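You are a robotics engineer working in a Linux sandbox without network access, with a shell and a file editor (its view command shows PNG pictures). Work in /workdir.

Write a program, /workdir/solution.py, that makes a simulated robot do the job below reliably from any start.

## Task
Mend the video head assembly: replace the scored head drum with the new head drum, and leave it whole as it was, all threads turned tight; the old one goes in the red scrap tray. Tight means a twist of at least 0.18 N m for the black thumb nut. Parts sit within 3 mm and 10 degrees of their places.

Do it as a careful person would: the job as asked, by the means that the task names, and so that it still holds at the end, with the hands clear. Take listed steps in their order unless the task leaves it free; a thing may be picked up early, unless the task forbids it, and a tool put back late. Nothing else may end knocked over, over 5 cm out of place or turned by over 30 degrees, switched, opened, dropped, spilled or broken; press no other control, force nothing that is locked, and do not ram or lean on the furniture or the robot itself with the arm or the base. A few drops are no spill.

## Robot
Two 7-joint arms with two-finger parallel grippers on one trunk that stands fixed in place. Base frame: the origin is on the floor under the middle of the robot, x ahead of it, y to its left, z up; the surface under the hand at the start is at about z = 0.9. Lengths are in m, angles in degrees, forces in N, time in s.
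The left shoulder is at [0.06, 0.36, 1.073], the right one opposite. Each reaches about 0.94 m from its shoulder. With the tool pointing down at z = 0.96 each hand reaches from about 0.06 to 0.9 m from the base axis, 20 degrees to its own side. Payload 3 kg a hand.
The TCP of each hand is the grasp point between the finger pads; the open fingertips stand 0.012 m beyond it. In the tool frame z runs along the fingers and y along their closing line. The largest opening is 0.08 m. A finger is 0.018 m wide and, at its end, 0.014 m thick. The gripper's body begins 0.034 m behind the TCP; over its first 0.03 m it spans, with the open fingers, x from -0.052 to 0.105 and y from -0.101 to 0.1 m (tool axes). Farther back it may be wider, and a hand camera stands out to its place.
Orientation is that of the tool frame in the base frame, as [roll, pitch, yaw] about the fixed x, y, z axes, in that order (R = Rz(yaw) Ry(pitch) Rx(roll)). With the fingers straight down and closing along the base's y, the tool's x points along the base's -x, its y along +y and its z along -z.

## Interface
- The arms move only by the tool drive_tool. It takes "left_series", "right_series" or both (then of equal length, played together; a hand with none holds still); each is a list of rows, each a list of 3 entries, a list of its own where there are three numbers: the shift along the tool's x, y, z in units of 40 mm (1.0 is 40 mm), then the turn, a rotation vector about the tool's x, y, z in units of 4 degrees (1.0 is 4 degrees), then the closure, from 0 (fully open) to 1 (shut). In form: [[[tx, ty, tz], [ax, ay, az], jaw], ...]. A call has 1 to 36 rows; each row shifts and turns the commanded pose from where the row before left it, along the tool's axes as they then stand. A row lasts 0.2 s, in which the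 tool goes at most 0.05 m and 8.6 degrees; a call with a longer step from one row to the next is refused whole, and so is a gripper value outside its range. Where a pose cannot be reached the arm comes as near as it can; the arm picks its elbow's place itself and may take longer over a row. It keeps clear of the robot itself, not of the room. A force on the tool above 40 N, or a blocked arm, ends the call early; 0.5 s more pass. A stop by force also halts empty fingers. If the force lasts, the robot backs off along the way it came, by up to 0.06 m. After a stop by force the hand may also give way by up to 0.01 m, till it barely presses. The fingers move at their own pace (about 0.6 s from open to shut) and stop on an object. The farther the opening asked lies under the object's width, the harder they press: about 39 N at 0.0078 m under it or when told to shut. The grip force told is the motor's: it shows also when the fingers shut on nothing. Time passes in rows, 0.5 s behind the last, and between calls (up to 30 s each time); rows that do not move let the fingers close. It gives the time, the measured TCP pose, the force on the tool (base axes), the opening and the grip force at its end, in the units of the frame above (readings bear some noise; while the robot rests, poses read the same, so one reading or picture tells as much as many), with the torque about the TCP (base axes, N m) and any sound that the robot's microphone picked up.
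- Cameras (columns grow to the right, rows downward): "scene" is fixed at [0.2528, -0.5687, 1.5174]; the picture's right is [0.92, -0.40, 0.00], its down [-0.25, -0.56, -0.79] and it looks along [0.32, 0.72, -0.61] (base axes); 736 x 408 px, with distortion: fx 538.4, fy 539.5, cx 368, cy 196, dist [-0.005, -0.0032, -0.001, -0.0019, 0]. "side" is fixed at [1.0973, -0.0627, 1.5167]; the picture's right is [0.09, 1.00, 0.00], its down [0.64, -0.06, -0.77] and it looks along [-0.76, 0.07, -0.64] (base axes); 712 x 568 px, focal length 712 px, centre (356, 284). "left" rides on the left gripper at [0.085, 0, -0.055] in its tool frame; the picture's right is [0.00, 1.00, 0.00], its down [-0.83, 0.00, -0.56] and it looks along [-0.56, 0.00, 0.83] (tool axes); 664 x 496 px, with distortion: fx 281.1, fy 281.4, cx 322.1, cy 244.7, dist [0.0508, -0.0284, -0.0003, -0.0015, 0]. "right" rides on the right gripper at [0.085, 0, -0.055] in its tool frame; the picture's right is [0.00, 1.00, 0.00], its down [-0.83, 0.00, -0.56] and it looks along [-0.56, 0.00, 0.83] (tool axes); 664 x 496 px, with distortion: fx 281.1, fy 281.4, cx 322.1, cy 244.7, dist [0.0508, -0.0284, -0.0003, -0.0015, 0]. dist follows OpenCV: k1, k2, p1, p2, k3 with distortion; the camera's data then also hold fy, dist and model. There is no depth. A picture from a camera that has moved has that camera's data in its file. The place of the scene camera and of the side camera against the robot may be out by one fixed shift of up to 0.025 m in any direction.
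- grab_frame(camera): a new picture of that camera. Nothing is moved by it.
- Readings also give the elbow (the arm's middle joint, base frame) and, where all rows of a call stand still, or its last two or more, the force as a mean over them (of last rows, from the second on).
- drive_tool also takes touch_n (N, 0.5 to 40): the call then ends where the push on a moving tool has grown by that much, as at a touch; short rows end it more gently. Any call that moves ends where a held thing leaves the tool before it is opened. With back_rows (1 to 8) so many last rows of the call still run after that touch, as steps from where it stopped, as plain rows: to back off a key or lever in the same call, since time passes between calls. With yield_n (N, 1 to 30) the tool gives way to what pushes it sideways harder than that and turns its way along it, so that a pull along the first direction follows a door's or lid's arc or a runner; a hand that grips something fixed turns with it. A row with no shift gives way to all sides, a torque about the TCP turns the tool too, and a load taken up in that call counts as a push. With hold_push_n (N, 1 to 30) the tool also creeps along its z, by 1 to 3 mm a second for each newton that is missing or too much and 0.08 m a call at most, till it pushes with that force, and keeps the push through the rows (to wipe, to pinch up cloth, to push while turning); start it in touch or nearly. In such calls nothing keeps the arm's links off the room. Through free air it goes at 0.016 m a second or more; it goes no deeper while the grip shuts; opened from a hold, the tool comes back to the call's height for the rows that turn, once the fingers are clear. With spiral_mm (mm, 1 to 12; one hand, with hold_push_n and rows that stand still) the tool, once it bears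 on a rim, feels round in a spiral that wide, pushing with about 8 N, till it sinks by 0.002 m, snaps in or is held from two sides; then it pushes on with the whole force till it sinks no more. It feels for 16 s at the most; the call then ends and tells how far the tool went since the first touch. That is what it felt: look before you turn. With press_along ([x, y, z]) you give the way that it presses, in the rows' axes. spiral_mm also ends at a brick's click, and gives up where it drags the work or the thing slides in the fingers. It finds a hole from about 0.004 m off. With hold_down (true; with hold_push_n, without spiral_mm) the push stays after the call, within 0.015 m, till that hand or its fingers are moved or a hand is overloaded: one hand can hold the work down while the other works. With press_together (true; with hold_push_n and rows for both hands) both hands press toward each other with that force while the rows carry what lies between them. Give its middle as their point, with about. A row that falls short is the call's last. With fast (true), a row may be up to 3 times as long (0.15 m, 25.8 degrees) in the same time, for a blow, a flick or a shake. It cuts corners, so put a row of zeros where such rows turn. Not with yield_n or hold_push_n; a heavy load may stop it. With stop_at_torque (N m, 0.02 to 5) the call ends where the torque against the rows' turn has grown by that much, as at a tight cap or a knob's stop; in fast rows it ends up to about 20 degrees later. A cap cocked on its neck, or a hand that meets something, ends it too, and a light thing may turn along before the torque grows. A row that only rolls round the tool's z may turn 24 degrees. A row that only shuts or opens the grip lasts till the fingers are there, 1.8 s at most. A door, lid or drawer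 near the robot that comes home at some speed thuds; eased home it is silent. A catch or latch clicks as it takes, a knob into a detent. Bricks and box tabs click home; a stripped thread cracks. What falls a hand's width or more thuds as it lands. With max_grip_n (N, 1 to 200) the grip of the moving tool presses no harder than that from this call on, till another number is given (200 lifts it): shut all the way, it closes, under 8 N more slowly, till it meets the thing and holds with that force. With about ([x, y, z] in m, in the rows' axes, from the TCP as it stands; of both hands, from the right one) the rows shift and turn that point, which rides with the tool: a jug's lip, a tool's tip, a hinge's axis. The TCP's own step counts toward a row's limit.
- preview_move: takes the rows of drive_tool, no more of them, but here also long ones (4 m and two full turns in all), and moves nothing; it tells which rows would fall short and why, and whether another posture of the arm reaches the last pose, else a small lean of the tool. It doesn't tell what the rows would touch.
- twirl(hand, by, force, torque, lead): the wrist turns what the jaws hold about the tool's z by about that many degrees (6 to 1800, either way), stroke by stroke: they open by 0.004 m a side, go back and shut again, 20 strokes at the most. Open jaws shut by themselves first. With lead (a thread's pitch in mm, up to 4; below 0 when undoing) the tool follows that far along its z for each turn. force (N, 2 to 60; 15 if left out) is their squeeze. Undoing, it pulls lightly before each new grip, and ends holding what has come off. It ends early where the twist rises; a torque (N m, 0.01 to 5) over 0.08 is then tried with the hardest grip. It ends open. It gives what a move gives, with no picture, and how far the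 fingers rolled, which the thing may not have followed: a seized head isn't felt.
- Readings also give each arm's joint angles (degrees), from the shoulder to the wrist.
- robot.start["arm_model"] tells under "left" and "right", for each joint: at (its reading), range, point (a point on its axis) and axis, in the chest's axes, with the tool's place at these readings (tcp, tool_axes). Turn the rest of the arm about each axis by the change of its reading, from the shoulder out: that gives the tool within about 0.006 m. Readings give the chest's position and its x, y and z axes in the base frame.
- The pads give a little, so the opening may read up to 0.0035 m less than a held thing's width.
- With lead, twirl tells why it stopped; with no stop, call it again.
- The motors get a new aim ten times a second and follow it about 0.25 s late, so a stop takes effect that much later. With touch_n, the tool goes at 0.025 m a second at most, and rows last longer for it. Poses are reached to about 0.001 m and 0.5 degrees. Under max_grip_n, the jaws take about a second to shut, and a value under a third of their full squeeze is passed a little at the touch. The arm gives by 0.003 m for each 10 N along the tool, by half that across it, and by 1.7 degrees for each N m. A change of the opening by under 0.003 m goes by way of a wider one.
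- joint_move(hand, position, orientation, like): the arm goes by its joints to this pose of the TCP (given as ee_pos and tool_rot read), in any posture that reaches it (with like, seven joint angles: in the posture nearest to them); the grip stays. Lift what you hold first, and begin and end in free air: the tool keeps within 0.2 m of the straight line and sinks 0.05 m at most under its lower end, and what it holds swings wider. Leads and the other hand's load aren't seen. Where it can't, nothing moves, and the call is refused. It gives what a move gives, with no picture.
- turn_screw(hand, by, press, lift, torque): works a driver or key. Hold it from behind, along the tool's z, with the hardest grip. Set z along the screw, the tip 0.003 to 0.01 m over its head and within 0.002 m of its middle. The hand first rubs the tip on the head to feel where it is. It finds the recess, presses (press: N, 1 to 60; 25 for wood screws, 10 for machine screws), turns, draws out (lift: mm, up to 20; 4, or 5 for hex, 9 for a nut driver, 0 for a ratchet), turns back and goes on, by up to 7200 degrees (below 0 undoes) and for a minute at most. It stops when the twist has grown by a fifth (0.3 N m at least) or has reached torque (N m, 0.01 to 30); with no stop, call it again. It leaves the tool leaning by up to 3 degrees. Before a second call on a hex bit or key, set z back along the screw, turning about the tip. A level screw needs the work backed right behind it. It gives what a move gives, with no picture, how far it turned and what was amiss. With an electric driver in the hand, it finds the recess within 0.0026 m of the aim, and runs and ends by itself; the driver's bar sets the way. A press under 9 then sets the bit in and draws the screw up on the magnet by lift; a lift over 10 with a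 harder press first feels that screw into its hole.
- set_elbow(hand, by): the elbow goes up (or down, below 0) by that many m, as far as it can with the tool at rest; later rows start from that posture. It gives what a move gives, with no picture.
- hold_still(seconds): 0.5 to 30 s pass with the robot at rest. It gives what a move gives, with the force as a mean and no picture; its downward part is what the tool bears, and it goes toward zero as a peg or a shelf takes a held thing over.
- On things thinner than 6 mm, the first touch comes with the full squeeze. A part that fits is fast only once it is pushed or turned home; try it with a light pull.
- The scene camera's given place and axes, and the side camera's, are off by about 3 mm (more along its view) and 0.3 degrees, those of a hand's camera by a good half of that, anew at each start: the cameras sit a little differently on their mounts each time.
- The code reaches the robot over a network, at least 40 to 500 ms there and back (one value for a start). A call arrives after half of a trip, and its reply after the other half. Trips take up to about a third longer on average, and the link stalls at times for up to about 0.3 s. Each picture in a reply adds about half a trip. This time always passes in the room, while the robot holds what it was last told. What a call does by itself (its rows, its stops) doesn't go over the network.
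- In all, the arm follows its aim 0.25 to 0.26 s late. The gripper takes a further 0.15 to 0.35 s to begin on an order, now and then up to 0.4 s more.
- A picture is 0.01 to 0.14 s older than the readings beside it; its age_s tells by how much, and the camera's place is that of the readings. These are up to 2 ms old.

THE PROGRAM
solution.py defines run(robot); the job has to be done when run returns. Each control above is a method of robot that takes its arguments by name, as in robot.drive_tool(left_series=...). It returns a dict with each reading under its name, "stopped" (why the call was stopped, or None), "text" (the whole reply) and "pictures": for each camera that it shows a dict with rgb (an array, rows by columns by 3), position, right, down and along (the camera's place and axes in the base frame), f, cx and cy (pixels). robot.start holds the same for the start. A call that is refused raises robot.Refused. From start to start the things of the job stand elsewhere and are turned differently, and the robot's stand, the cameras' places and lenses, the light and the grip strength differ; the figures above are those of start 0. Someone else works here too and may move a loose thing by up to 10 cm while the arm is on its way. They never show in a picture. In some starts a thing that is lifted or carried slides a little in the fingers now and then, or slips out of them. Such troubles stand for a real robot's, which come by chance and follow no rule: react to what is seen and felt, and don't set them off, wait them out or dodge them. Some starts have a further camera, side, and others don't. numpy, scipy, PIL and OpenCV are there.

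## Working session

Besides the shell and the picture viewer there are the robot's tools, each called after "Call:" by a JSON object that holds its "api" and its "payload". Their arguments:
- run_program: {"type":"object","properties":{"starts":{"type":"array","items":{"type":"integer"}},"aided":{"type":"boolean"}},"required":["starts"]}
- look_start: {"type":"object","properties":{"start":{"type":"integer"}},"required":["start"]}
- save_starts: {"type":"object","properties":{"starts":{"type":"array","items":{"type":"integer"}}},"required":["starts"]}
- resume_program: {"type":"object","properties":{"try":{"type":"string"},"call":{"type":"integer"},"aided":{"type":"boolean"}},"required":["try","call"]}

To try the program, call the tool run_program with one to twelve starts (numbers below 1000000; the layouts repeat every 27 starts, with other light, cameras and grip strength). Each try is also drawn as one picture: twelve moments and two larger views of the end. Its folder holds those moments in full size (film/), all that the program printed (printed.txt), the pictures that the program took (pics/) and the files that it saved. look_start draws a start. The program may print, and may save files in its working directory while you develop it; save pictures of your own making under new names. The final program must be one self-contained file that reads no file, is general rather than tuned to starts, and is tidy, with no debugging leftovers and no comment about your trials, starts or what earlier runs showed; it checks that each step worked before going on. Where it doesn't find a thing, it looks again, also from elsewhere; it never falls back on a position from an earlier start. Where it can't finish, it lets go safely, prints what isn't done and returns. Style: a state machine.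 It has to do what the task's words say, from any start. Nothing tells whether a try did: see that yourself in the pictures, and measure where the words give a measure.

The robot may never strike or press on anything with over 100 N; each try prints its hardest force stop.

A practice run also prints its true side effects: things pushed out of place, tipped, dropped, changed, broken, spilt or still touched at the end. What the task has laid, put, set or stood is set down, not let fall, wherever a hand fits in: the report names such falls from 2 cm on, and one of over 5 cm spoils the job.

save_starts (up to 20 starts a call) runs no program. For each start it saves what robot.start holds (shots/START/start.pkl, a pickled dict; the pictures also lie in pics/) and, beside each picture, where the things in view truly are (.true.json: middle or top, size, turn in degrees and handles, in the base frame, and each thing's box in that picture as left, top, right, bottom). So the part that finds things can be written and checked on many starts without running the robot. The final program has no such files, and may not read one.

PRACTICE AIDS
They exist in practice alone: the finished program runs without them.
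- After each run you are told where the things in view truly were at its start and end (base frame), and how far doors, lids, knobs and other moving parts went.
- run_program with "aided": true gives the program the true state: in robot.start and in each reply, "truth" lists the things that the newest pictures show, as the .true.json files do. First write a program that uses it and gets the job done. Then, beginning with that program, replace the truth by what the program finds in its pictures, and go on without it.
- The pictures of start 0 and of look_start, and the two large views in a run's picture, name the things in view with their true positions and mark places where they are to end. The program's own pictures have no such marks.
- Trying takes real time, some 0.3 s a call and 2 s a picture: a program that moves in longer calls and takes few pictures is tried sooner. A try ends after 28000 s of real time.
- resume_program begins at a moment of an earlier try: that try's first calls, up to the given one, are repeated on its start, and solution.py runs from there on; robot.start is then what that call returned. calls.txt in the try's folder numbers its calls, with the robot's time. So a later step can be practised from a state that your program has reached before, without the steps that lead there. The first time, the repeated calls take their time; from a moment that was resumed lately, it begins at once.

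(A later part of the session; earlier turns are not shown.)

View /workdir/v/ov0a.png

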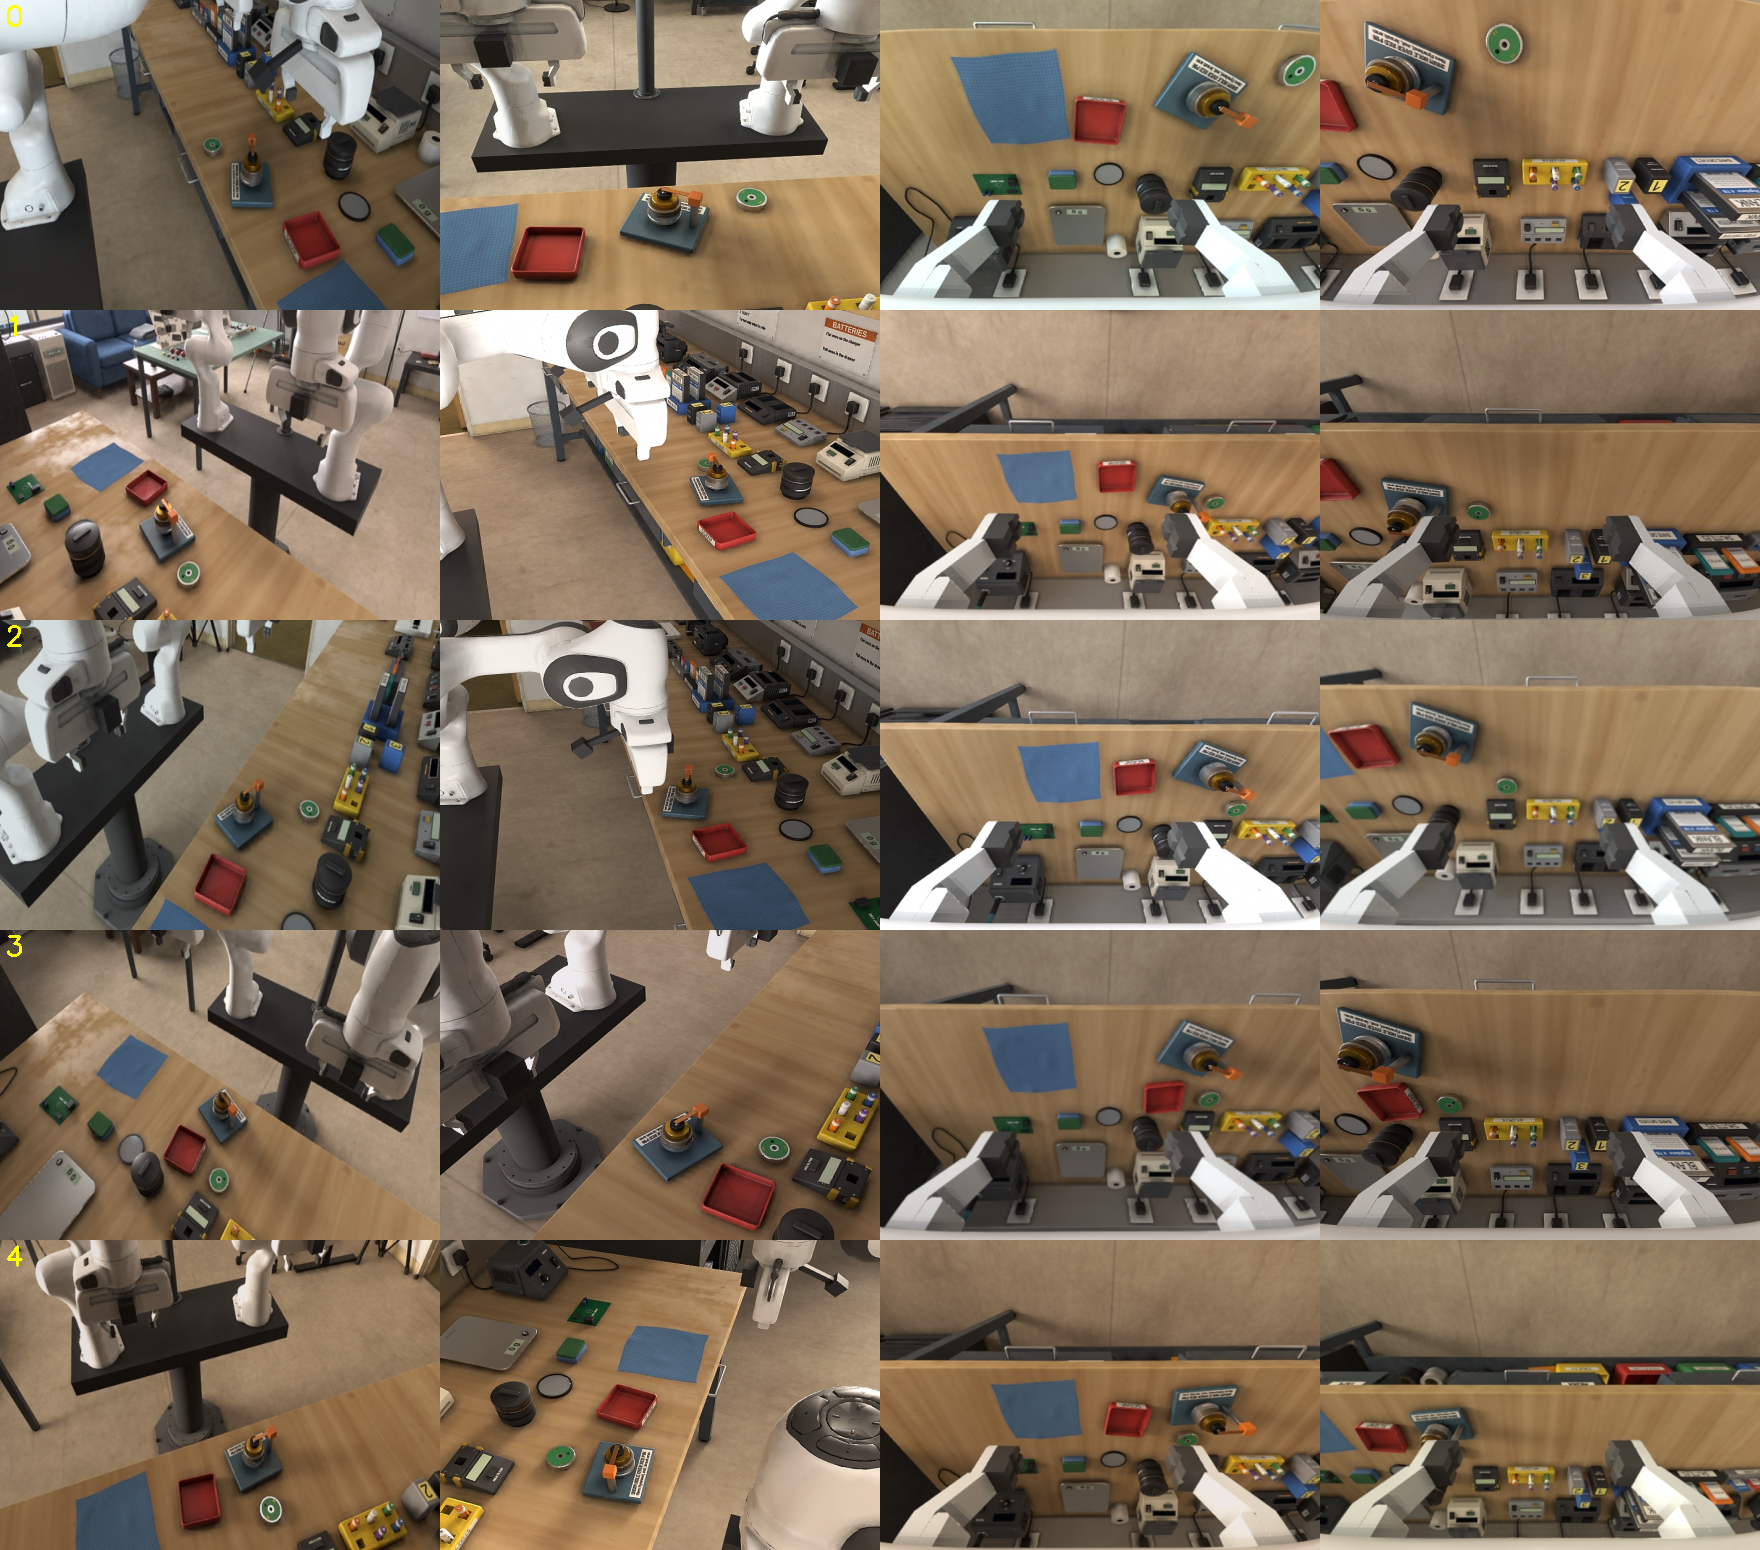

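View /workdir/v/ov2b.png

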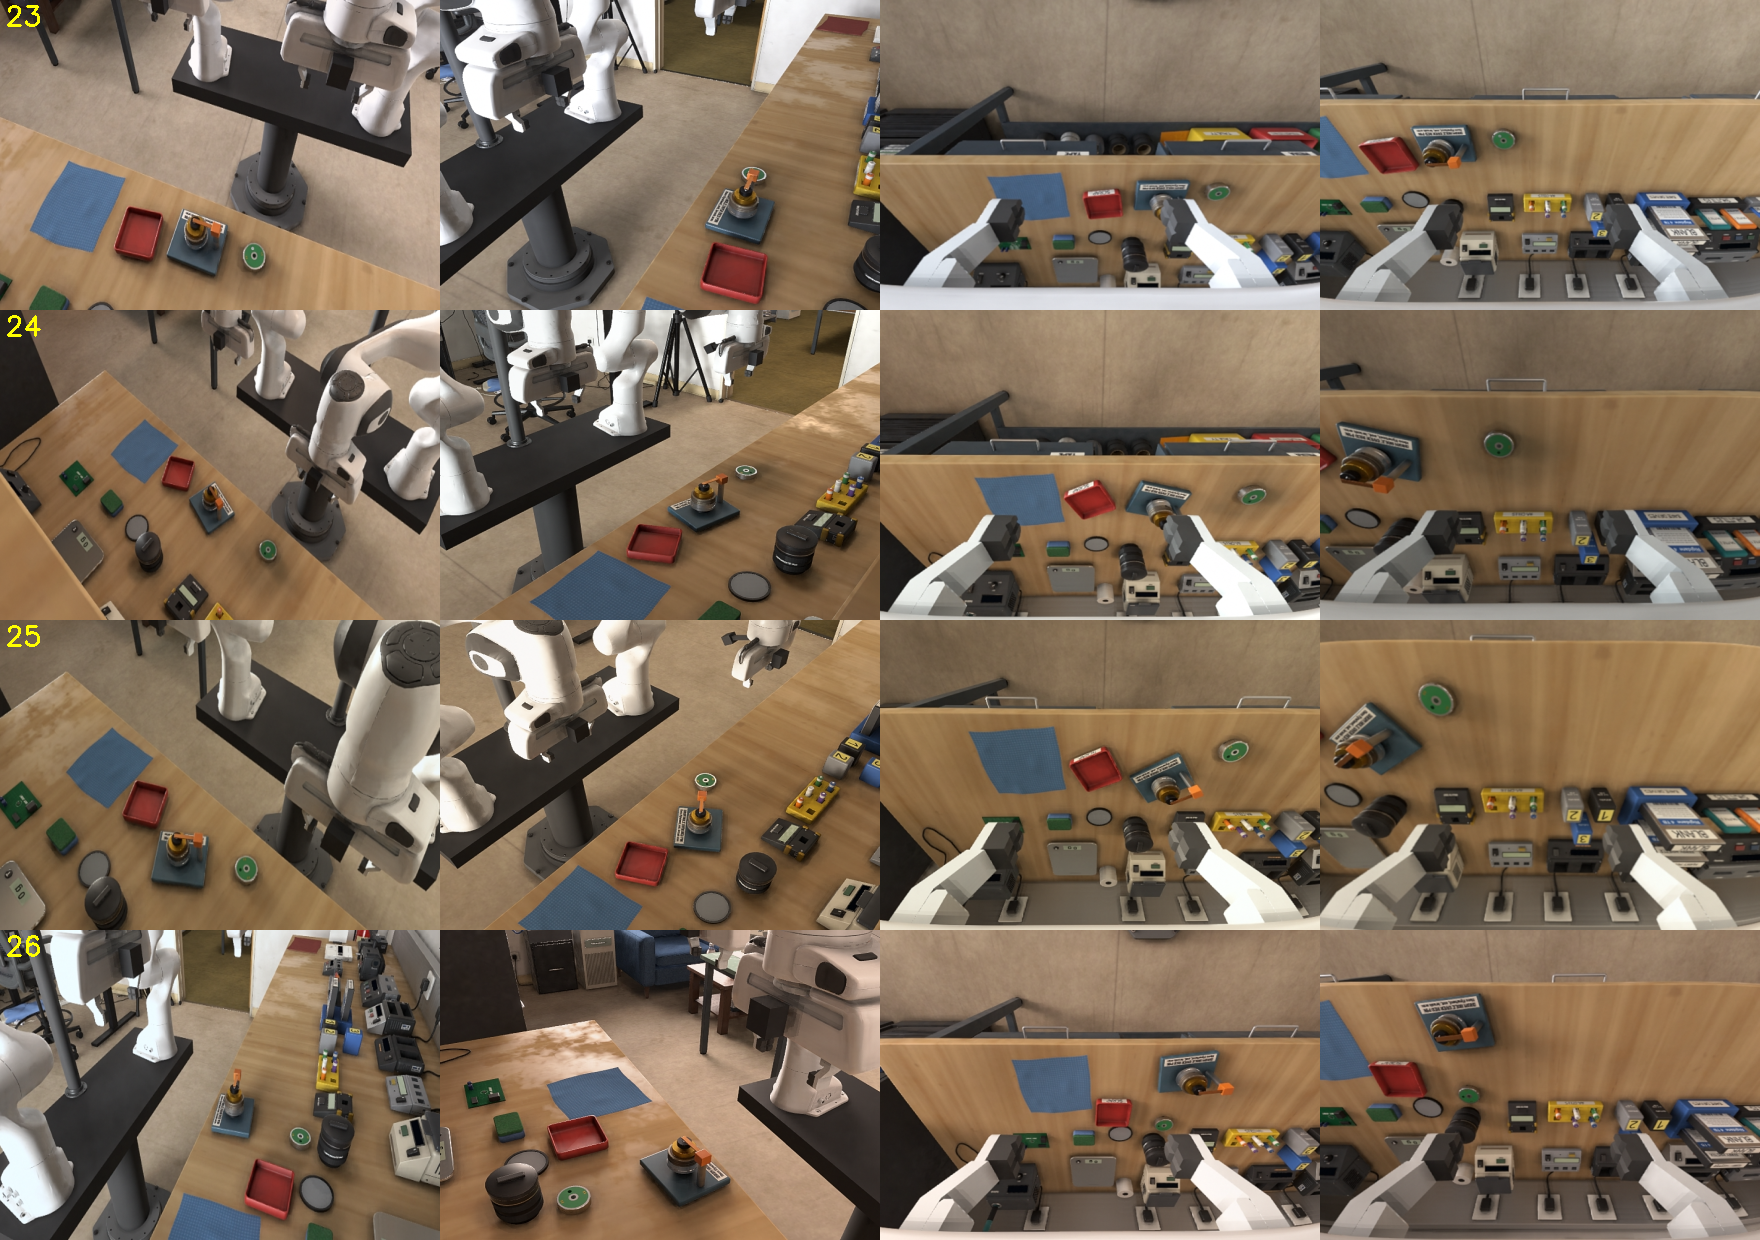

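```bash
cd /workdir; cat > cams.py <<'E'
import pickle,numpy as np
from scipy.spatial.transform import Rotation as Ro
np.set_printoptions(precision=4,suppress=True,linewidth=200)
for s in range(0,27,2):
    d=pickle.load(open(f'shots/{s}/start.pkl','rb'))
    for h in ['left','right']:
        p=d['pictures'][h]; R=Ro.from_euler('xyz',d[h+'_tool_rot'],degrees=True).as_matrix()
        print(s,h,p['rgb'].shape,p['f'],p['cx'],p['cy'],p.get('dist'),R.T@(p['position']-d[h+'_ee_pos']),R.T@p['along'],R.T@p['right'], d[h+'_tool_rot'])
E
python3 cams.py
```

```text
0 left (496, 664, 3) 281.1 322.1 244.7 [ 0.0508 -0.0284 -0.0003 -0.0015  0.    ] [ 0.0849 -0.0004 -0.0547] [-0.5615 -0.0012  0.8274] [-0.0006  1.      0.0009] [-180.0, 0.0, -180.0]
0 right (496, 664, 3) 281.1 322.1 244.7 [ 0.0508 -0.0284 -0.0003 -0.0015  0.    ] [ 0.0851 -0.0006 -0.0548] [-0.5614 -0.0009  0.8276] [-0.001   1.      0.0005] [180.0, 0.0, -180.0]
2 left (496, 664, 3) 281.1 322.1 244.7 [ 0.0508 -0.0284 -0.0003 -0.0015  0.    ] [ 0.0844  0.0002 -0.0551] [-0.5619 -0.0005  0.8272] [0.0007 1.     0.001 ] [180.0, 0.0, 180.0]
2 right (496, 664, 3) 281.1 322.1 244.7 [ 0.0508 -0.0284 -0.0003 -0.0015  0.    ] [ 0.0846  0.0002 -0.055 ] [-0.5619  0.0001  0.8272] [0.0011 1.     0.0007] [180.0, 0.0, 180.0]
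4 left (496, 664, 3) 281.1 322.1 244.7 [ 0.0508 -0.0284 -0.0003 -0.0015  0.    ] [ 0.0854  0.0004 -0.055 ] [-0.5613 -0.0011  0.8276] [0.0017 1.     0.0023] [180.0, 0.0, 180.0]
4 right (496, 664, 3) 281.1 322.1 244.7 [ 0.0508 -0.0284 -0.0003 -0.0015  0.    ] [ 0.0853  0.0006 -0.0544] [-0.5613 -0.0013  0.8277] [0.0014 1.     0.0025] [180.0, 0.0, 180.0]
6 left (496, 664, 3) 281.1 322.1 244.7 [ 0.0508 -0.0284 -0.0003 -0.0015  0.    ] [ 0.0857  0.0001 -0.0549] [-0.5616 -0.0001  0.8274] [0.0007 1.     0.0006] [-180.0, 0.0, -180.0]
6 right (496, 664, 3) 281.1 322.1 244.7 [ 0.0508 -0.0284 -0.0003 -0.0015  0.    ] [ 0.0856  0.0001 -0.0547] [-0.562   0.      0.8272] [0.0007 1.     0.0005] [-180.0, 0.0, -180.0]
8 left (496, 664, 3) 281.1 322.1 244.7 [ 0.0508 -0.0284 -0.0003 -0.0015  0.    ] [ 0.0848  0.0005 -0.0549] [-0.5619  0.001   0.8272] [ 0.0009  1.     -0.0007] [-180.0, 0.0, 180.0]
8 right (496, 664, 3) 281.1 322.1 244.7 [ 0.0508 -0.0284 -0.0003 -0.0015  0.    ] [ 0.0847  0.     -0.0548] [-0.5619  0.0011  0.8272] [ 0.001   1.     -0.0007] [-180.0, 0.0, -180.0]
10 left (496, 664, 3) 281.1 322.1 244.7 [ 0.0508 -0.0284 -0.0003 -0.0015  0.    ] [ 0.0849  0.0006 -0.0548] [-0.5637 -0.0017  0.826 ] [-0.0004  1.      0.0018] [180.0, 0.0, 180.0]
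10 right (496, 664, 3) 281.1 322.1 244.7 [ 0.0508 -0.0284 -0.0003 -0.0015  0.    ] [ 0.0847  0.0003 -0.0547] [-0.5633 -0.0016  0.8262] [-0.0003  1.      0.0018] [180.0, 0.0, 180.0]
12 left (496, 664, 3) 281.1 322.1 244.7 [ 0.0508 -0.0284 -0.0003 -0.0015  0.    ] [ 0.0858  0.0006 -0.0548] [-0.5618 -0.0002  0.8273] [0.0012 1.     0.001 ] [180.0, 0.0, 180.0]
12 right (496, 664, 3) 281.1 322.1 244.7 [ 0.0508 -0.0284 -0.0003 -0.0015  0.    ] [ 0.085   0.0005 -0.055 ] [-0.5618 -0.0001  0.8273] [0.0012 1.     0.0009] [180.0, 0.0, -180.0]
14 left (496, 664, 3) 281.1 322.1 244.7 [ 0.0508 -0.0284 -0.0003 -0.0015  0.    ] [ 0.0847  0.0006 -0.0549] [-0.5628  0.0004  0.8265] [-0.0007  1.     -0.001 ] [-180.0, 0.0, 180.0]
14 right (496, 664, 3) 281.1 322.1 244.7 [ 0.0508 -0.0284 -0.0003 -0.0015  0.    ] [ 0.0845  0.0005 -0.0547] [-0.5624  0.0003  0.8268] [-0.0008  1.     -0.0008] [180.0, 0.0, 180.0]
16 left (496, 664, 3) 281.1 322.1 244.7 [ 0.0508 -0.0284 -0.0003 -0.0015  0.    ] [ 0.0852 -0.0005 -0.0551] [-0.5624  0.0012  0.8269] [ 0.0004  1.     -0.0011] [180.0, 0.0, -180.0]
16 right (496, 664, 3) 281.1 322.1 244.7 [ 0.0508 -0.0284 -0.0003 -0.0015  0.    ] [ 0.0854 -0.0004 -0.055 ] [-0.5622  0.0011  0.827 ] [ 0.0003  1.     -0.001 ] [180.0, 0.0, -180.0]
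18 left (496, 664, 3) 281.1 322.1 244.7 [ 0.0508 -0.0284 -0.0003 -0.0015  0.    ] [ 0.0845  0.0005 -0.0549] [-0.5633 -0.0003  0.8262] [-0.0009  1.     -0.0001] [180.0, 0.0, 180.0]
18 right (496, 664, 3) 281.1 322.1 244.7 [ 0.0508 -0.0284 -0.0003 -0.0015  0.    ] [ 0.0847  0.0002 -0.0549] [-0.5634 -0.0005  0.8262] [-0.0007  1.      0.0001] [-180.0, 0.0, -180.0]
20 left (496, 664, 3) 281.1 322.1 244.7 [ 0.0508 -0.0284 -0.0003 -0.0015  0.    ] [ 0.0845 -0.0004 -0.0551] [-0.5619  0.0015  0.8272] [ 0.      1.     -0.0018] [-180.0, 0.0, 180.0]
20 right (496, 664, 3) 281.1 322.1 244.7 [ 0.0508 -0.0284 -0.0003 -0.0015  0.    ] [ 0.0849 -0.0004 -0.0546] [-0.5612  0.001   0.8276] [-0.0002  1.     -0.0013] [-180.0, 0.0, 180.0]
22 left (496, 664, 3) 281.1 322.1 244.7 [ 0.0508 -0.0284 -0.0003 -0.0015  0.    ] [ 0.0857  0.     -0.0549] [-0.5626 -0.0019  0.8267] [-0.0011  1.      0.0015] [-180.0, 0.0, -180.0]
22 right (496, 664, 3) 281.1 322.1 244.7 [ 0.0508 -0.0284 -0.0003 -0.0015  0.    ] [ 0.0854  0.0003 -0.0548] [-0.5625 -0.0017  0.8268] [-0.001   1.      0.0013] [-180.0, 0.0, 180.0]
24 left (496, 664, 3) 281.1 322.1 244.7 [ 0.0508 -0.0284 -0.0003 -0.0015  0.    ] [ 0.0848 -0.0005 -0.0549] [-0.5607  0.0012  0.8281] [ 0.0013  1.     -0.0006] [180.0, 0.0, -180.0]
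24 right (496, 664, 3) 281.1 322.1 244.7 [ 0.0508 -0.0284 -0.0003 -0.0015  0.    ] [ 0.0852 -0.0004 -0.0547] [-0.5607  0.0014  0.828 ] [ 0.0013  1.     -0.0009] [-180.0, 0.0, 180.0]
26 left (496, 664, 3) 281.1 322.1 244.7 [ 0.0508 -0.0284 -0.0003 -0.0015  0.    ] [ 0.0847 -0.0005 -0.055 ] [-0.5613  0.0001  0.8276] [-0.0015  1.     -0.0011] [-180.0, 0.0, -180.0]
26 right (496, 664, 3) 281.1 322.1 244.7 [ 0.0508 -0.0284 -0.0003 -0.0015  0.    ] [ 0.085  -0.0006 -0.0548] [-0.5614 -0.0001  0.8275] [-0.0015  1.     -0.0009] [-180.0, 0.0, -180.0]
```

```bash
cd /workdir; mkdir -p dev; cat > dev/lib.py <<'E'
import numpy as np, cv2, pickle
from scipy.spatial.transform import Rotation as Ro
np.set_printoptions(precision=4,suppress=True,linewidth=200)
def down(yaw, pitch=0.0):
    return Ro.from_euler('z',yaw,degrees=True).as_matrix()@Ro.from_euler('y',pitch,degrees=True).as_matrix()@np.diag([-1.,1,-1])
class Bot:
    def __init__(s,robot):
        s.r=robot; s.last=robot.start; s.jaw={'left':0.,'right':0.}; s.n=0; s.log=[]
    def pos(s,h): return np.array(s.last[h+'_ee_pos'],float)
    def rot(s,h): return Ro.from_euler('xyz',s.last[h+'_tool_rot'],degrees=True).as_matrix()
    def yaw(s,h):
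        R=s.rot(h); return np.degrees(np.arctan2(-R[0,1],R[1,1]))
    def note(s,r,tag,h):
        s.last=r
        print(f"[{tag}] t={r.get('time_s')} p={r.get(h+'_ee_pos')} r={r.get(h+'_tool_rot')} F={r.get(h+'_wrist_force')} T={r.get(h+'_ft_torque')} w={r.get(h+'_gripper_width')} g={r.get(h+'_grip_force')} stop={r.get('stopped')} pics={list(r.get('pictures',{}))}")
        extra=[l for l in r['text'].split('\n') if not l.startswith(('left_','right_','time_s','chest'))]
        if extra: print('     ',' | '.join(extra))
        return r
    def rows(s,h,p,R=None,jaw=None,step=0.04,turn=8.0):
        p0,R0=s.pos(h),s.rot(h)
        if R is None: R=R0
        if jaw is not None: s.jaw[h]=jaw
        p=np.array(p,float); w=Ro.from_matrix(R0.T@R).as_rotvec(degrees=True)
        n=max(1,int(np.ceil(np.linalg.norm(p-p0)/step)),int(np.ceil(np.linalg.norm(w)/turn)))
        out=[]; Rk=R0
        for k in range(n):
            out.append([list(map(float,Rk.T@(p-p0)/n/0.04)),list(map(float,w/n/4)),s.jaw[h]])
            Rk=Rk@Ro.from_rotvec(w/n,degrees=True).as_matrix()
        return out
    def move(s,h,p,R=None,jaw=None,step=0.04,turn=8.0,still=0,tag='move',**kw):
        rows=s.rows(h,p,R,jaw,step,turn)+[[[0,0,0],[0,0,0],s.jaw[h]]]*still
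        for i in range(0,len(rows),36):
            r=s.note(s.r.drive_tool(**{h+'_series':rows[i:i+36]},**kw),tag,h)
            if r['stopped']: break
        return r
    def grip(s,h,jaw,**kw):
        s.jaw[h]=jaw
        return s.note(s.r.drive_tool(**{h+'_series':[[[0,0,0],[0,0,0],jaw]]},**kw),'grip',h)
    def snap(s,c,name):
        r=s.r.grab_frame(camera=c); p=r['pictures'][c]
        cv2.imwrite(f'x_{name}.png',p['rgb'][:,:,::-1])
        pickle.dump((p,{k:v for k,v in s.last.items() if k!='pictures'},r.get('truth')),open(f'x_{name}.pkl','wb'))
        return r
def truth(r,name):
    for t in r['truth']:
        if t['name']==name and 'centre' in t: return t
E
cat > dev/e1.py <<'E'
def run(robot):
    b=Bot(robot)
    print(type(robot.start['truth']), robot.start['truth'][:2] if isinstance(robot.start['truth'],list) else robot.start['truth'])
    nut=np.array(truth(robot.start,'black thumb nut')['centre'])
    b.move('right',[0.45,-0.4,1.25])
    h='left'
    for k,(yaw,z,back) in enumerate([(0,1.08,0),(0,1.03,0),(-25,1.03,0),(-70,1.03,0),(-115,1.03,0),(60,1.03,0)]):
        R=down(yaw)
        tgt=np.array([nut[0],nut[1],z])
        b.move(h,tgt,R)
        r=b.snap(h,f'v{k}')
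        if k==0: print(r.keys(), r['text'])
        print(b.last['left_joint angles'])
    # low oblique
    R=down(-25,-35)
    b.move(h,nut+[0,0,0.1],R)
    b.move(h,nut+R@np.array([0.0,0,-0.05]),R)
    b.snap(h,'ob')
E
cat dev/lib.py dev/e1.py > solution.py
```

```text
(no output)
```

Call:
{"api": "run_program", "payload": {"starts": [0], "aided": true}}

```text
start 0: the program ran to its end; ended at 22 s after 16 calls; force stops 0; side effects: none; picture: runs/003_start0/film.png
truly, at the start (base frame, m): video head stand middle [0.6, -0.017, 0.946], turned -115.0 degrees; new head drum middle [0.555, 0.146, 0.908], turned -53.0 degrees; brass flywheel disc middle [0.599, -0.02, 0.972], turned -115.0 degrees; black thumb nut middle [0.599, -0.02, 0.985], turned -115.0 degrees; orange brush arm middle [0.611, 0.006, 0.991], turned -115.0 degrees; scored head drum middle [0.599, -0.02, 0.958], turned -115.0 degrees; red scrap tray top [0.657, -0.21, 0.904], turned -96.0 degrees; red scrap tray middle [0.657, -0.21, 0.912], turned -96.0 degrees; rechargeable cell middle [0.813, 0.19, 0.93], turned -90.0 degrees; rechargeable cell middle [0.813, 0.24, 0.93], turned -90.0 degrees; rechargeable cell middle [0.813, 0.29, 0.93], turned -90.0 degrees; rechargeable cell middle [0.847, 0.24, 0.93], turned -90.0 degrees; cell tester test key middle [0.817, 0.09, 0.921], slid to -0.0 (shut 0.0, open 0.002); lens cloth middle [0.623, -0.372, 0.9]; cell block middle [0.83, 0.24, 0.912], turned -90.0 degrees; rechargeable cell middle [0.847, 0.29, 0.93], turned -90.0 degrees
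truly, at the end (base frame, m): video head stand middle [0.6, -0.017, 0.946], turned -115.0 degrees; new head drum middle [0.555, 0.146, 0.908], turned -53.0 degrees; brass flywheel disc middle [0.599, -0.02, 0.972], turned -115.0 degrees; black thumb nut middle [0.599, -0.02, 0.985], turned -115.0 degrees; orange brush arm middle [0.611, 0.006, 0.991], turned -115.0 degrees; scored head drum middle [0.599, -0.02, 0.958], turned -115.0 degrees; red scrap tray top [0.657, -0.21, 0.904], turned -96.0 degrees; red scrap tray middle [0.657, -0.21, 0.912], turned -96.0 degrees; cell tester test key middle [0.817, 0.09, 0.921], slid to -0.0 (shut 0.0, open 0.002); lens cap middle [0.85, -0.07, 0.984], turned 0.0 degrees; camera lens middle [0.85, -0.07, 0.937], turned 0.0 degrees; cell tester middle [0.85, 0.09, 0.918], turned -90.0 degrees; polarising filter middle [0.82, -0.18, 0.903], turned 0.0 degrees; rechargeable cell middle [0.813, 0.19, 0.93], turned -90.0 degrees; rechargeable cell middle [0.813, 0.24, 0.93], turned -90.0 degrees; media drawer middle [0.679, 0.23, 0.775], slid to 0.0 (shut 0.0, open 0.36)
truly, parts that move: cell tester test key slides from 0 (shut) to 2 (open) mm: -0 at the start, -0 to -0 on the way, -0 at the end; media drawer slides from 0 (shut) to 360 (open) mm: 0 at the start, 0 to 0 on the way, 0 at the end
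ass 'list'> [{'name': 'video head stand', 'centre': [0.6, -0.017, 0.946], 'size': [0.13, 0.11, 0.092], 'yaw': -115.0, 'tilt': 0, 'foot_top_z': [0.9, 0.992]}, {'name': 'new head drum', 'centre': [0.555, 0.146, 0.908], 'size': [0.054, 0.054, 0.016], 'yaw': -53.0, 'tilt': 0, 'foot_top_z': [0.9, 0.916]}]
[move] t=1.9 p=[0.4467, -0.3997, 1.2505] r=[179.8, 0.1, -179.9] F=[-0.1, 0.0, 0.6] T=[-0.04, 0.04, -0.02] w=0.0803 g=0.1 stop=None pics=[]
      right joints allow a turn about the tool's z of: [200.0, -270.0]
[move] t=4.0 p=[0.5994, -0.0201, 1.0827] r=[179.9, 0.0, -179.9] F=[-0.9, 0.7, 0.4] T=[-0.07, 0.01, -0.03] w=0.0797 g=0.0 stop=None pics=[]
      left joints allow a turn about the tool's z of: [270.0, -80.0]
dict_keys(['stopped', 'text', 'taken', 'truth', 'pictures']) taken
[24.5, 19.9, 12.6, 90.5, -4.6, 70.2, 38.0]
[move] t=5.4 p=[0.5976, -0.0199, 1.0268] r=[-180.0, 0.0, -180.0] F=[-0.5, -0.7, 1.1] T=[0.02, -0.03, 0.03] w=0.0797 g=0.1 stop=None pics=[]
      left joints allow a turn about the tool's z of: [270.0, -80.0]
[24.5, 21.7, 12.4, 96.1, -5.1, 62.7, 38.4]
[move] t=7.2 p=[0.5995, -0.0197, 1.0298] r=[180.0, 0.0, 154.8] F=[0.1, -0.1, -0.2] T=[0.0, 0.03, 0.01] w=0.0797 g=0.0 stop=None pics=[]
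      left joints allow a turn about the tool's z of: [250.0, -110.0]
[21.7, 22.1, 15.6, 95.4, -6.5, 63.4, 13.9]
[move] t=9.4 p=[0.5998, -0.0209, 1.0305] r=[179.9, -0.1, 109.8] F=[0.9, 0.2, 0.0] T=[-0.01, 0.02, -0.03] w=0.0797 g=0.1 stop=None pics=[]
      left joints allow a turn about the tool's z of: [200.0, -150.0]
[16.8, 22.9, 21.5, 95.1, -9.3, 63.8, -29.3]
[move] t=11.6 p=[0.5989, -0.019, 1.0301] r=[-179.9, 0.2, 65.2] F=[0.7, 0.3, 0.0] T=[0.0, -0.02, -0.03] w=0.0797 g=0.0 stop=None pics=[]
      left joints allow a turn about the tool's z of: [160.0, -200.0]
[11.3, 23.5, 27.7, 95.5, -11.7, 63.9, -72.5]
[move] t=17.1 p=[0.5985, -0.0197, 1.0291] r=[-179.7, 0.0, -119.9] F=[0.1, 0.7, 0.0] T=[0.03, 0.02, -0.04] w=0.0797 g=0.1 stop=None pics=[]
      left joints allow a turn about the tool's z of: [330.0, -20.0]
[31.5, 21.1, 4.3, 96.2, -1.8, 62.4, 96.4]
[move] t=20.4 p=[0.5984, -0.019, 1.0881] r=[179.8, 35.0, 154.9] F=[0.5, 0.0, -0.2] T=[0.0, -0.04, -0.01] w=0.0797 g=0.1 stop=None pics=[]
      left joints allow a turn about the tool's z of: [240.0, -90.0]
[move] t=21.5 p=[0.5743, -0.0084, 1.0243] r=[-179.5, 35.1, 155.2] F=[-0.7, -1.1, 0.3] T=[0.01, 0.02, 0.0] w=0.0797 g=0.0 stop=None pics=[]
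      left joints allow a turn about the tool's z of: [270.0, -150.0]
```

```bash
cd /workdir; ls runs/003_start0 runs/003_start0/*/ | head -70; cat runs/003_start0/calls.txt | cut -c1-200; cat > mont.py <<'E'
import sys,cv2,numpy as np
out=sys.argv[1]; cols=int(sys.argv[2]); sc=float(sys.argv[3]); fs=sys.argv[4:]
ims=[cv2.imread(f) for f in fs]
H=max(i.shape[0] for i in ims); W=max(i.shape[1] for i in ims)
ims=[cv2.copyMakeBorder(i,0,H-i.shape[0],0,W-i.shape[1],0) for i in ims]
ims=[cv2.resize(i,None,fx=sc,fy=sc,interpolation=cv2.INTER_CUBIC if sc>1 else cv2.INTER_AREA) for i in ims]
for i,f in zip(ims,fs): cv2.putText(i,f.split('/')[-1],(4,16),0,0.5,(0,255,255),1)
while len(ims)%cols: ims.append(np.zeros_like(ims[0]))
cv2.imwrite(out,np.vstack([np.hstack(ims[i:i+cols]) for i in range(0,len(ims),cols)]))
E
d=runs/003_start0; python3 mont.py v/a.png 3 1 $(find $d -name 'x_v[1-5].png' | sort) $(find $d -name x_ob.png)
```

```text
runs/003_start0:
calls.txt
film
film.png
pics
printed.txt
solution.py
x_ob.pkl
x_ob.png
x_v0.pkl
x_v0.png
x_v1.pkl
x_v1.png
x_v2.pkl
x_v2.png
x_v3.pkl
x_v3.png
x_v4.pkl
x_v4.png
x_v5.pkl
x_v5.png

runs/003_start0/film/:
00_0s.png
01_0s.png
02_5s.png
03_5s.png
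04_5s.png
05_12s.png
06_12s.png
07_17s.png
08_17s.png
09_17s.png
10_22s.png
11_22s.png

runs/003_start0/pics/:
000_left.json
000_left.png
000_right.json
000_right.png
000_scene.json
000_scene.png
000_side.json
000_side.png
003_left.json
003_left.png
006_left.json
006_left.png
008_left.json
008_left.png
010_left.json
010_left.png
013_left.json
013_left.png
016_left.json
016_left.png
019_left.json
019_left.png
1 1.9 s drive_tool
2 4.0 s drive_tool
3 4.2 s grab_frame
4 5.4 s drive_tool
5 5.6 s grab_frame
6 7.2 s drive_tool
7 7.3 s grab_frame
8 9.4 s drive_tool
9 9.6 s grab_frame
10 11.6 s drive_tool
11 11.8 s grab_frame
12 17.1 s drive_tool
13 17.2 s grab_frame
14 20.4 s drive_tool
15 21.5 s drive_tool
16 21.6 s grab_frame
```

View /workdir/v/a.png

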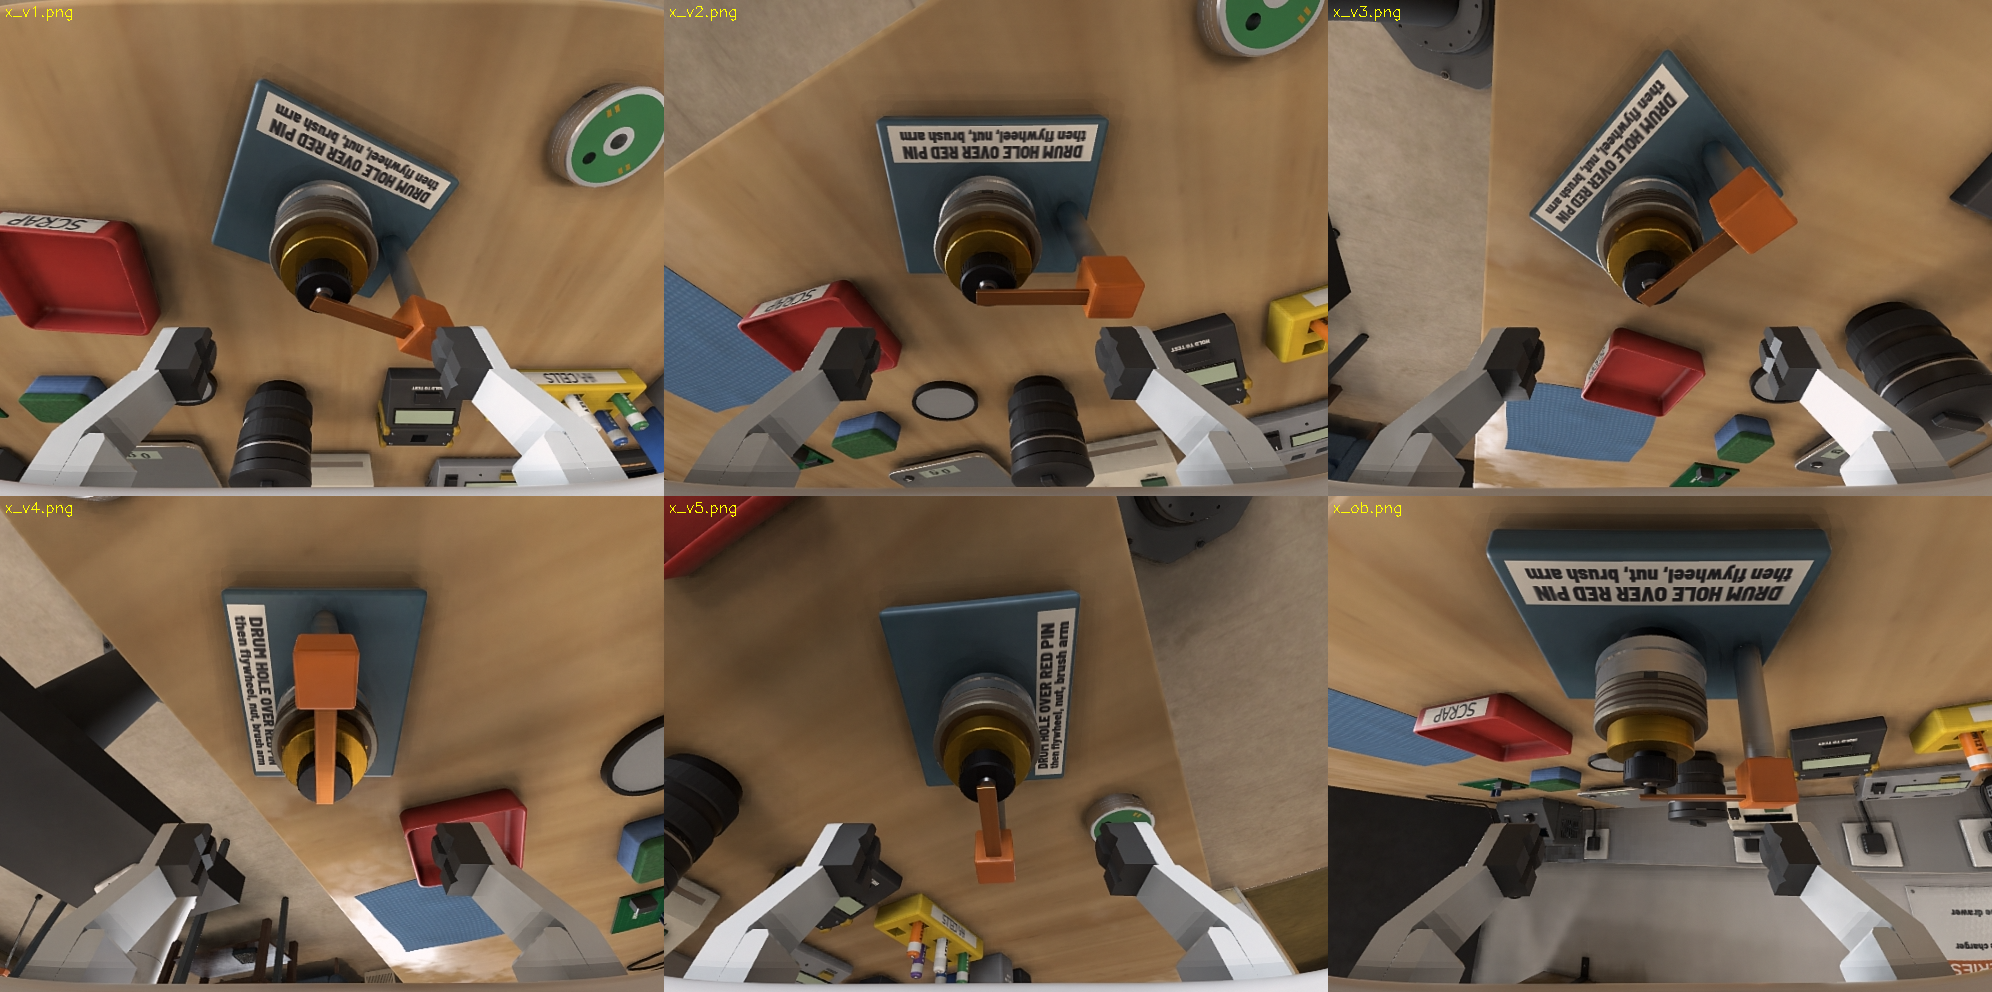

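```bash
cd /workdir; cat > dev/e2.py <<'E'
def run(robot):
    b=Bot(robot)
    def go(h,p,R=None,jaw=None,**kw):
        b.move(h,p,R,jaw,still=2,**kw)
        b.move(h,p,R,still=1,tag='fix')
    nut=np.array(truth(robot.start,'black thumb nut')['centre'])
    sy=truth(robot.start,'video head stand')['yaw']
    ax=np.array([np.cos(np.radians(sy)),np.sin(np.radians(sy)),0])
    cube=nut-0.052*ax; cube[2]=0.991
    b.move('right',[0.45,-0.4,1.25])
    h='left'
    R=down(sy)
    go(h,cube+[0,0,0.06],R,0.5)
    b.snap(h,'c0')
    go(h,cube+[0,0,0.004],R)
    b.snap(h,'c1')
    b.grip(h,1.0,max_grip_n=20)
    b.snap(h,'c2')
    for k in range(5):
        b.move(h,b.pos(h)+[0,0,0.004],step=0.002,still=2)
    b.snap(h,'c3')
    go(h,cube+[0,0,0.06],R)
    r=b.snap(h,'c4'); print(truth(r,'orange brush arm'))
    b.snap('side','c4side')
    P=np.array([0.66,0.22,0.914])
    go(h,P+[0,0,0.14],R)
    go(h,P+[0,0,0.01],R)
    b.move(h,P+[0,0,-0.005],step=0.003,touch_n=3)
    b.grip(h,0.5)
    go(h,P+[0,0,0.05],R)
    r=b.snap(h,'c5'); print(truth(r,'orange brush arm'))
    go(h,P+[0,0,0.15],R)
    go(h,cube+[0,0,0.05],R)
    b.snap(h,'p0')
    R=down(sy+90)
    go(h,cube+[0,0,0.03],R)
    b.snap(h,'p1')
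    go(h,nut+[0,0,0.04],R)
    b.snap(h,'n0')
    R=down(sy+90,-35)
    go(h,nut+R@np.array([0.0,0.02,-0.05]),R)
    b.snap(h,'ob')
    R=down(sy+90)
    go(h,nut+[0,0,0.04],R)
E
cat dev/lib.py dev/e2.py > solution.py
```

```text
(no output)
```

Call:
{"api": "run_program", "payload": {"starts": [0], "aided": true}}

```text
start 0: the program ran to its end; ended at 57 s after 44 calls; force stops 0; side effects: none; picture: runs/004_start0/film.png
truly, at the start (base frame, m): video head stand middle [0.6, -0.017, 0.946], turned -115.0 degrees; new head drum middle [0.555, 0.146, 0.908], turned -53.0 degrees; brass flywheel disc middle [0.599, -0.02, 0.972], turned -115.0 degrees; black thumb nut middle [0.599, -0.02, 0.985], turned -115.0 degrees; orange brush arm middle [0.611, 0.006, 0.991], turned -115.0 degrees; scored head drum middle [0.599, -0.02, 0.958], turned -115.0 degrees; red scrap tray top [0.657, -0.21, 0.904], turned -96.0 degrees; red scrap tray middle [0.657, -0.21, 0.912], turned -96.0 degrees; rechargeable cell middle [0.813, 0.19, 0.93], turned -90.0 degrees; rechargeable cell middle [0.813, 0.24, 0.93], turned -90.0 degrees; rechargeable cell middle [0.813, 0.29, 0.93], turned -90.0 degrees; rechargeable cell middle [0.847, 0.24, 0.93], turned -90.0 degrees; cell tester test key middle [0.817, 0.09, 0.921], slid to -0.0 (shut 0.0, open 0.002); lens cloth middle [0.623, -0.372, 0.9]; cell block middle [0.83, 0.24, 0.912], turned -90.0 degrees; rechargeable cell middle [0.847, 0.29, 0.93], turned -90.0 degrees
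truly, at the end (base frame, m): video head stand middle [0.6, -0.017, 0.946], turned -115.0 degrees; new head drum middle [0.555, 0.146, 0.908], turned -53.0 degrees; brass flywheel disc middle [0.599, -0.02, 0.972], turned -115.0 degrees; black thumb nut middle [0.599, -0.02, 0.985], turned -115.0 degrees; orange brush arm middle [0.65, 0.196, 0.91], turned -115.0 degrees; scored head drum middle [0.599, -0.02, 0.958], turned -115.0 degrees; red scrap tray top [0.657, -0.21, 0.904], turned -96.0 degrees; red scrap tray middle [0.657, -0.21, 0.912], turned -96.0 degrees; lens cap middle [0.85, -0.07, 0.984], turned 0.0 degrees; cell tester test key middle [0.817, 0.09, 0.921], slid to -0.0 (shut 0.0, open 0.002); camera lens middle [0.85, -0.07, 0.937], turned 0.0 degrees; polarising filter middle [0.82, -0.18, 0.903], turned 0.0 degrees; cell tester middle [0.85, 0.09, 0.918], turned -90.0 degrees; rechargeable cell middle [0.813, 0.19, 0.93], turned -90.0 degrees; rechargeable cell middle [0.813, 0.24, 0.93], turned -90.0 degrees; media drawer middle [0.679, 0.23, 0.775], slid to 0.0 (shut 0.0, open 0.36)
truly, parts that move: cell tester test key slides from 0 (shut) to 2 (open) mm: -0 at the start, -0 to -0 on the way, -0 at the end; media drawer slides from 0 (shut) to 360 (open) mm: 0 at the start, 0 to 0 on the way, 0 at the end
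_top_z': [0.9, 0.92]}
[move] t=38.0 p=[0.6619, 0.2203, 1.0629] r=[-179.9, 0.1, 65.0] F=[-0.2, -0.2, 0.4] T=[0.01, -0.01, 0.02] w=0.0398 g=0.0 stop=None pics=[]
      left joints allow a turn about the tool's z of: [110.0, -220.0]
[fix] t=39.0 p=[0.6592, 0.22, 1.0641] r=[-179.9, 0.1, 65.0] F=[-0.3, 0.2, 0.7] T=[-0.01, 0.04, 0.01] w=0.0398 g=0.1 stop=None pics=[]
      left joints allow a turn about the tool's z of: [110.0, -220.0]
[move] t=41.1 p=[0.6193, 0.0273, 1.0439] r=[179.8, -0.1, 65.0] F=[-0.4, -0.7, 0.4] T=[0.02, 0.0, -0.01] w=0.0398 g=0.0 stop=None pics=[]
      left joints allow a turn about the tool's z of: [150.0, -200.0]
[fix] t=42.2 p=[0.6213, 0.0279, 1.0401] r=[179.8, -0.1, 65.0] F=[0.2, -0.4, -0.3] T=[0.0, 0.0, -0.01] w=0.0398 g=0.1 stop=None pics=[]
      left joints allow a turn about the tool's z of: [150.0, -210.0]
[move] t=45.9 p=[0.6227, 0.0254, 1.0205] r=[-179.9, 0.0, 154.9] F=[0.0, 0.4, -0.2] T=[-0.01, -0.01, 0.02] w=0.0398 g=0.0 stop=None pics=[]
      left joints allow a turn about the tool's z of: [240.0, -120.0]
[fix] t=47.0 p=[0.6208, 0.0263, 1.0204] r=[-179.9, 0.0, 154.9] F=[0.0, -0.1, 0.3] T=[0.02, 0.0, 0.0] w=0.0398 g=0.0 stop=None pics=[]
      left joints allow a turn about the tool's z of: [240.0, -120.0]
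[move] t=48.8 p=[0.597, -0.0173, 1.027] r=[-179.9, 0.0, 154.8] F=[0.3, -0.4, 0.1] T=[0.01, -0.01, 0.0] w=0.0398 g=0.0 stop=None pics=[]
      left joints allow a turn about the tool's z of: [230.0, -110.0]
[fix] t=49.8 p=[0.5988, -0.0211, 1.0247] r=[-179.9, -0.4, 155.4] F=[0.4, 0.5, 1.1] T=[0.01, -0.02, -0.02] w=0.0398 g=0.1 stop=None pics=[]
      left joints allow a turn about the tool's z of: [250.0, -110.0]
[move] t=52.2 p=[0.583, 0.0102, 1.0235] r=[179.6, 35.4, 154.7] F=[0.7, -0.3, -0.3] T=[-0.02, 0.04, 0.0] w=0.0398 g=0.1 stop=None pics=[]
      left joints allow a turn about the tool's z of: [270.0, -150.0]
[fix] t=53.3 p=[0.5812, 0.0098, 1.0273] r=[-179.8, 34.9, 155.0] F=[0.2, 0.7, -0.5] T=[0.0, 0.0, 0.01] w=0.0398 g=0.1 stop=None pics=[]
      left joints allow a turn about the tool's z of: [250.0, -150.0]
[move] t=55.6 p=[0.5989, -0.0211, 1.0238] r=[179.9, -0.1, 155.0] F=[0.0, 0.4, -0.2] T=[-0.01, 0.01, 0.01] w=0.0398 g=0.1 stop=None pics=[]
      left joints allow a turn about the tool's z of: [250.0, -110.0]
[fix] t=56.7 p=[0.5983, -0.0194, 1.0252] r=[179.9, 0.0, 155.1] F=[-0.2, 0.3, 0.2] T=[-0.04, 0.0, 0.0] w=0.0398 g=0.0 stop=None pics=[]
      left joints allow a turn about the tool's z of: [250.0, -110.0]
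```

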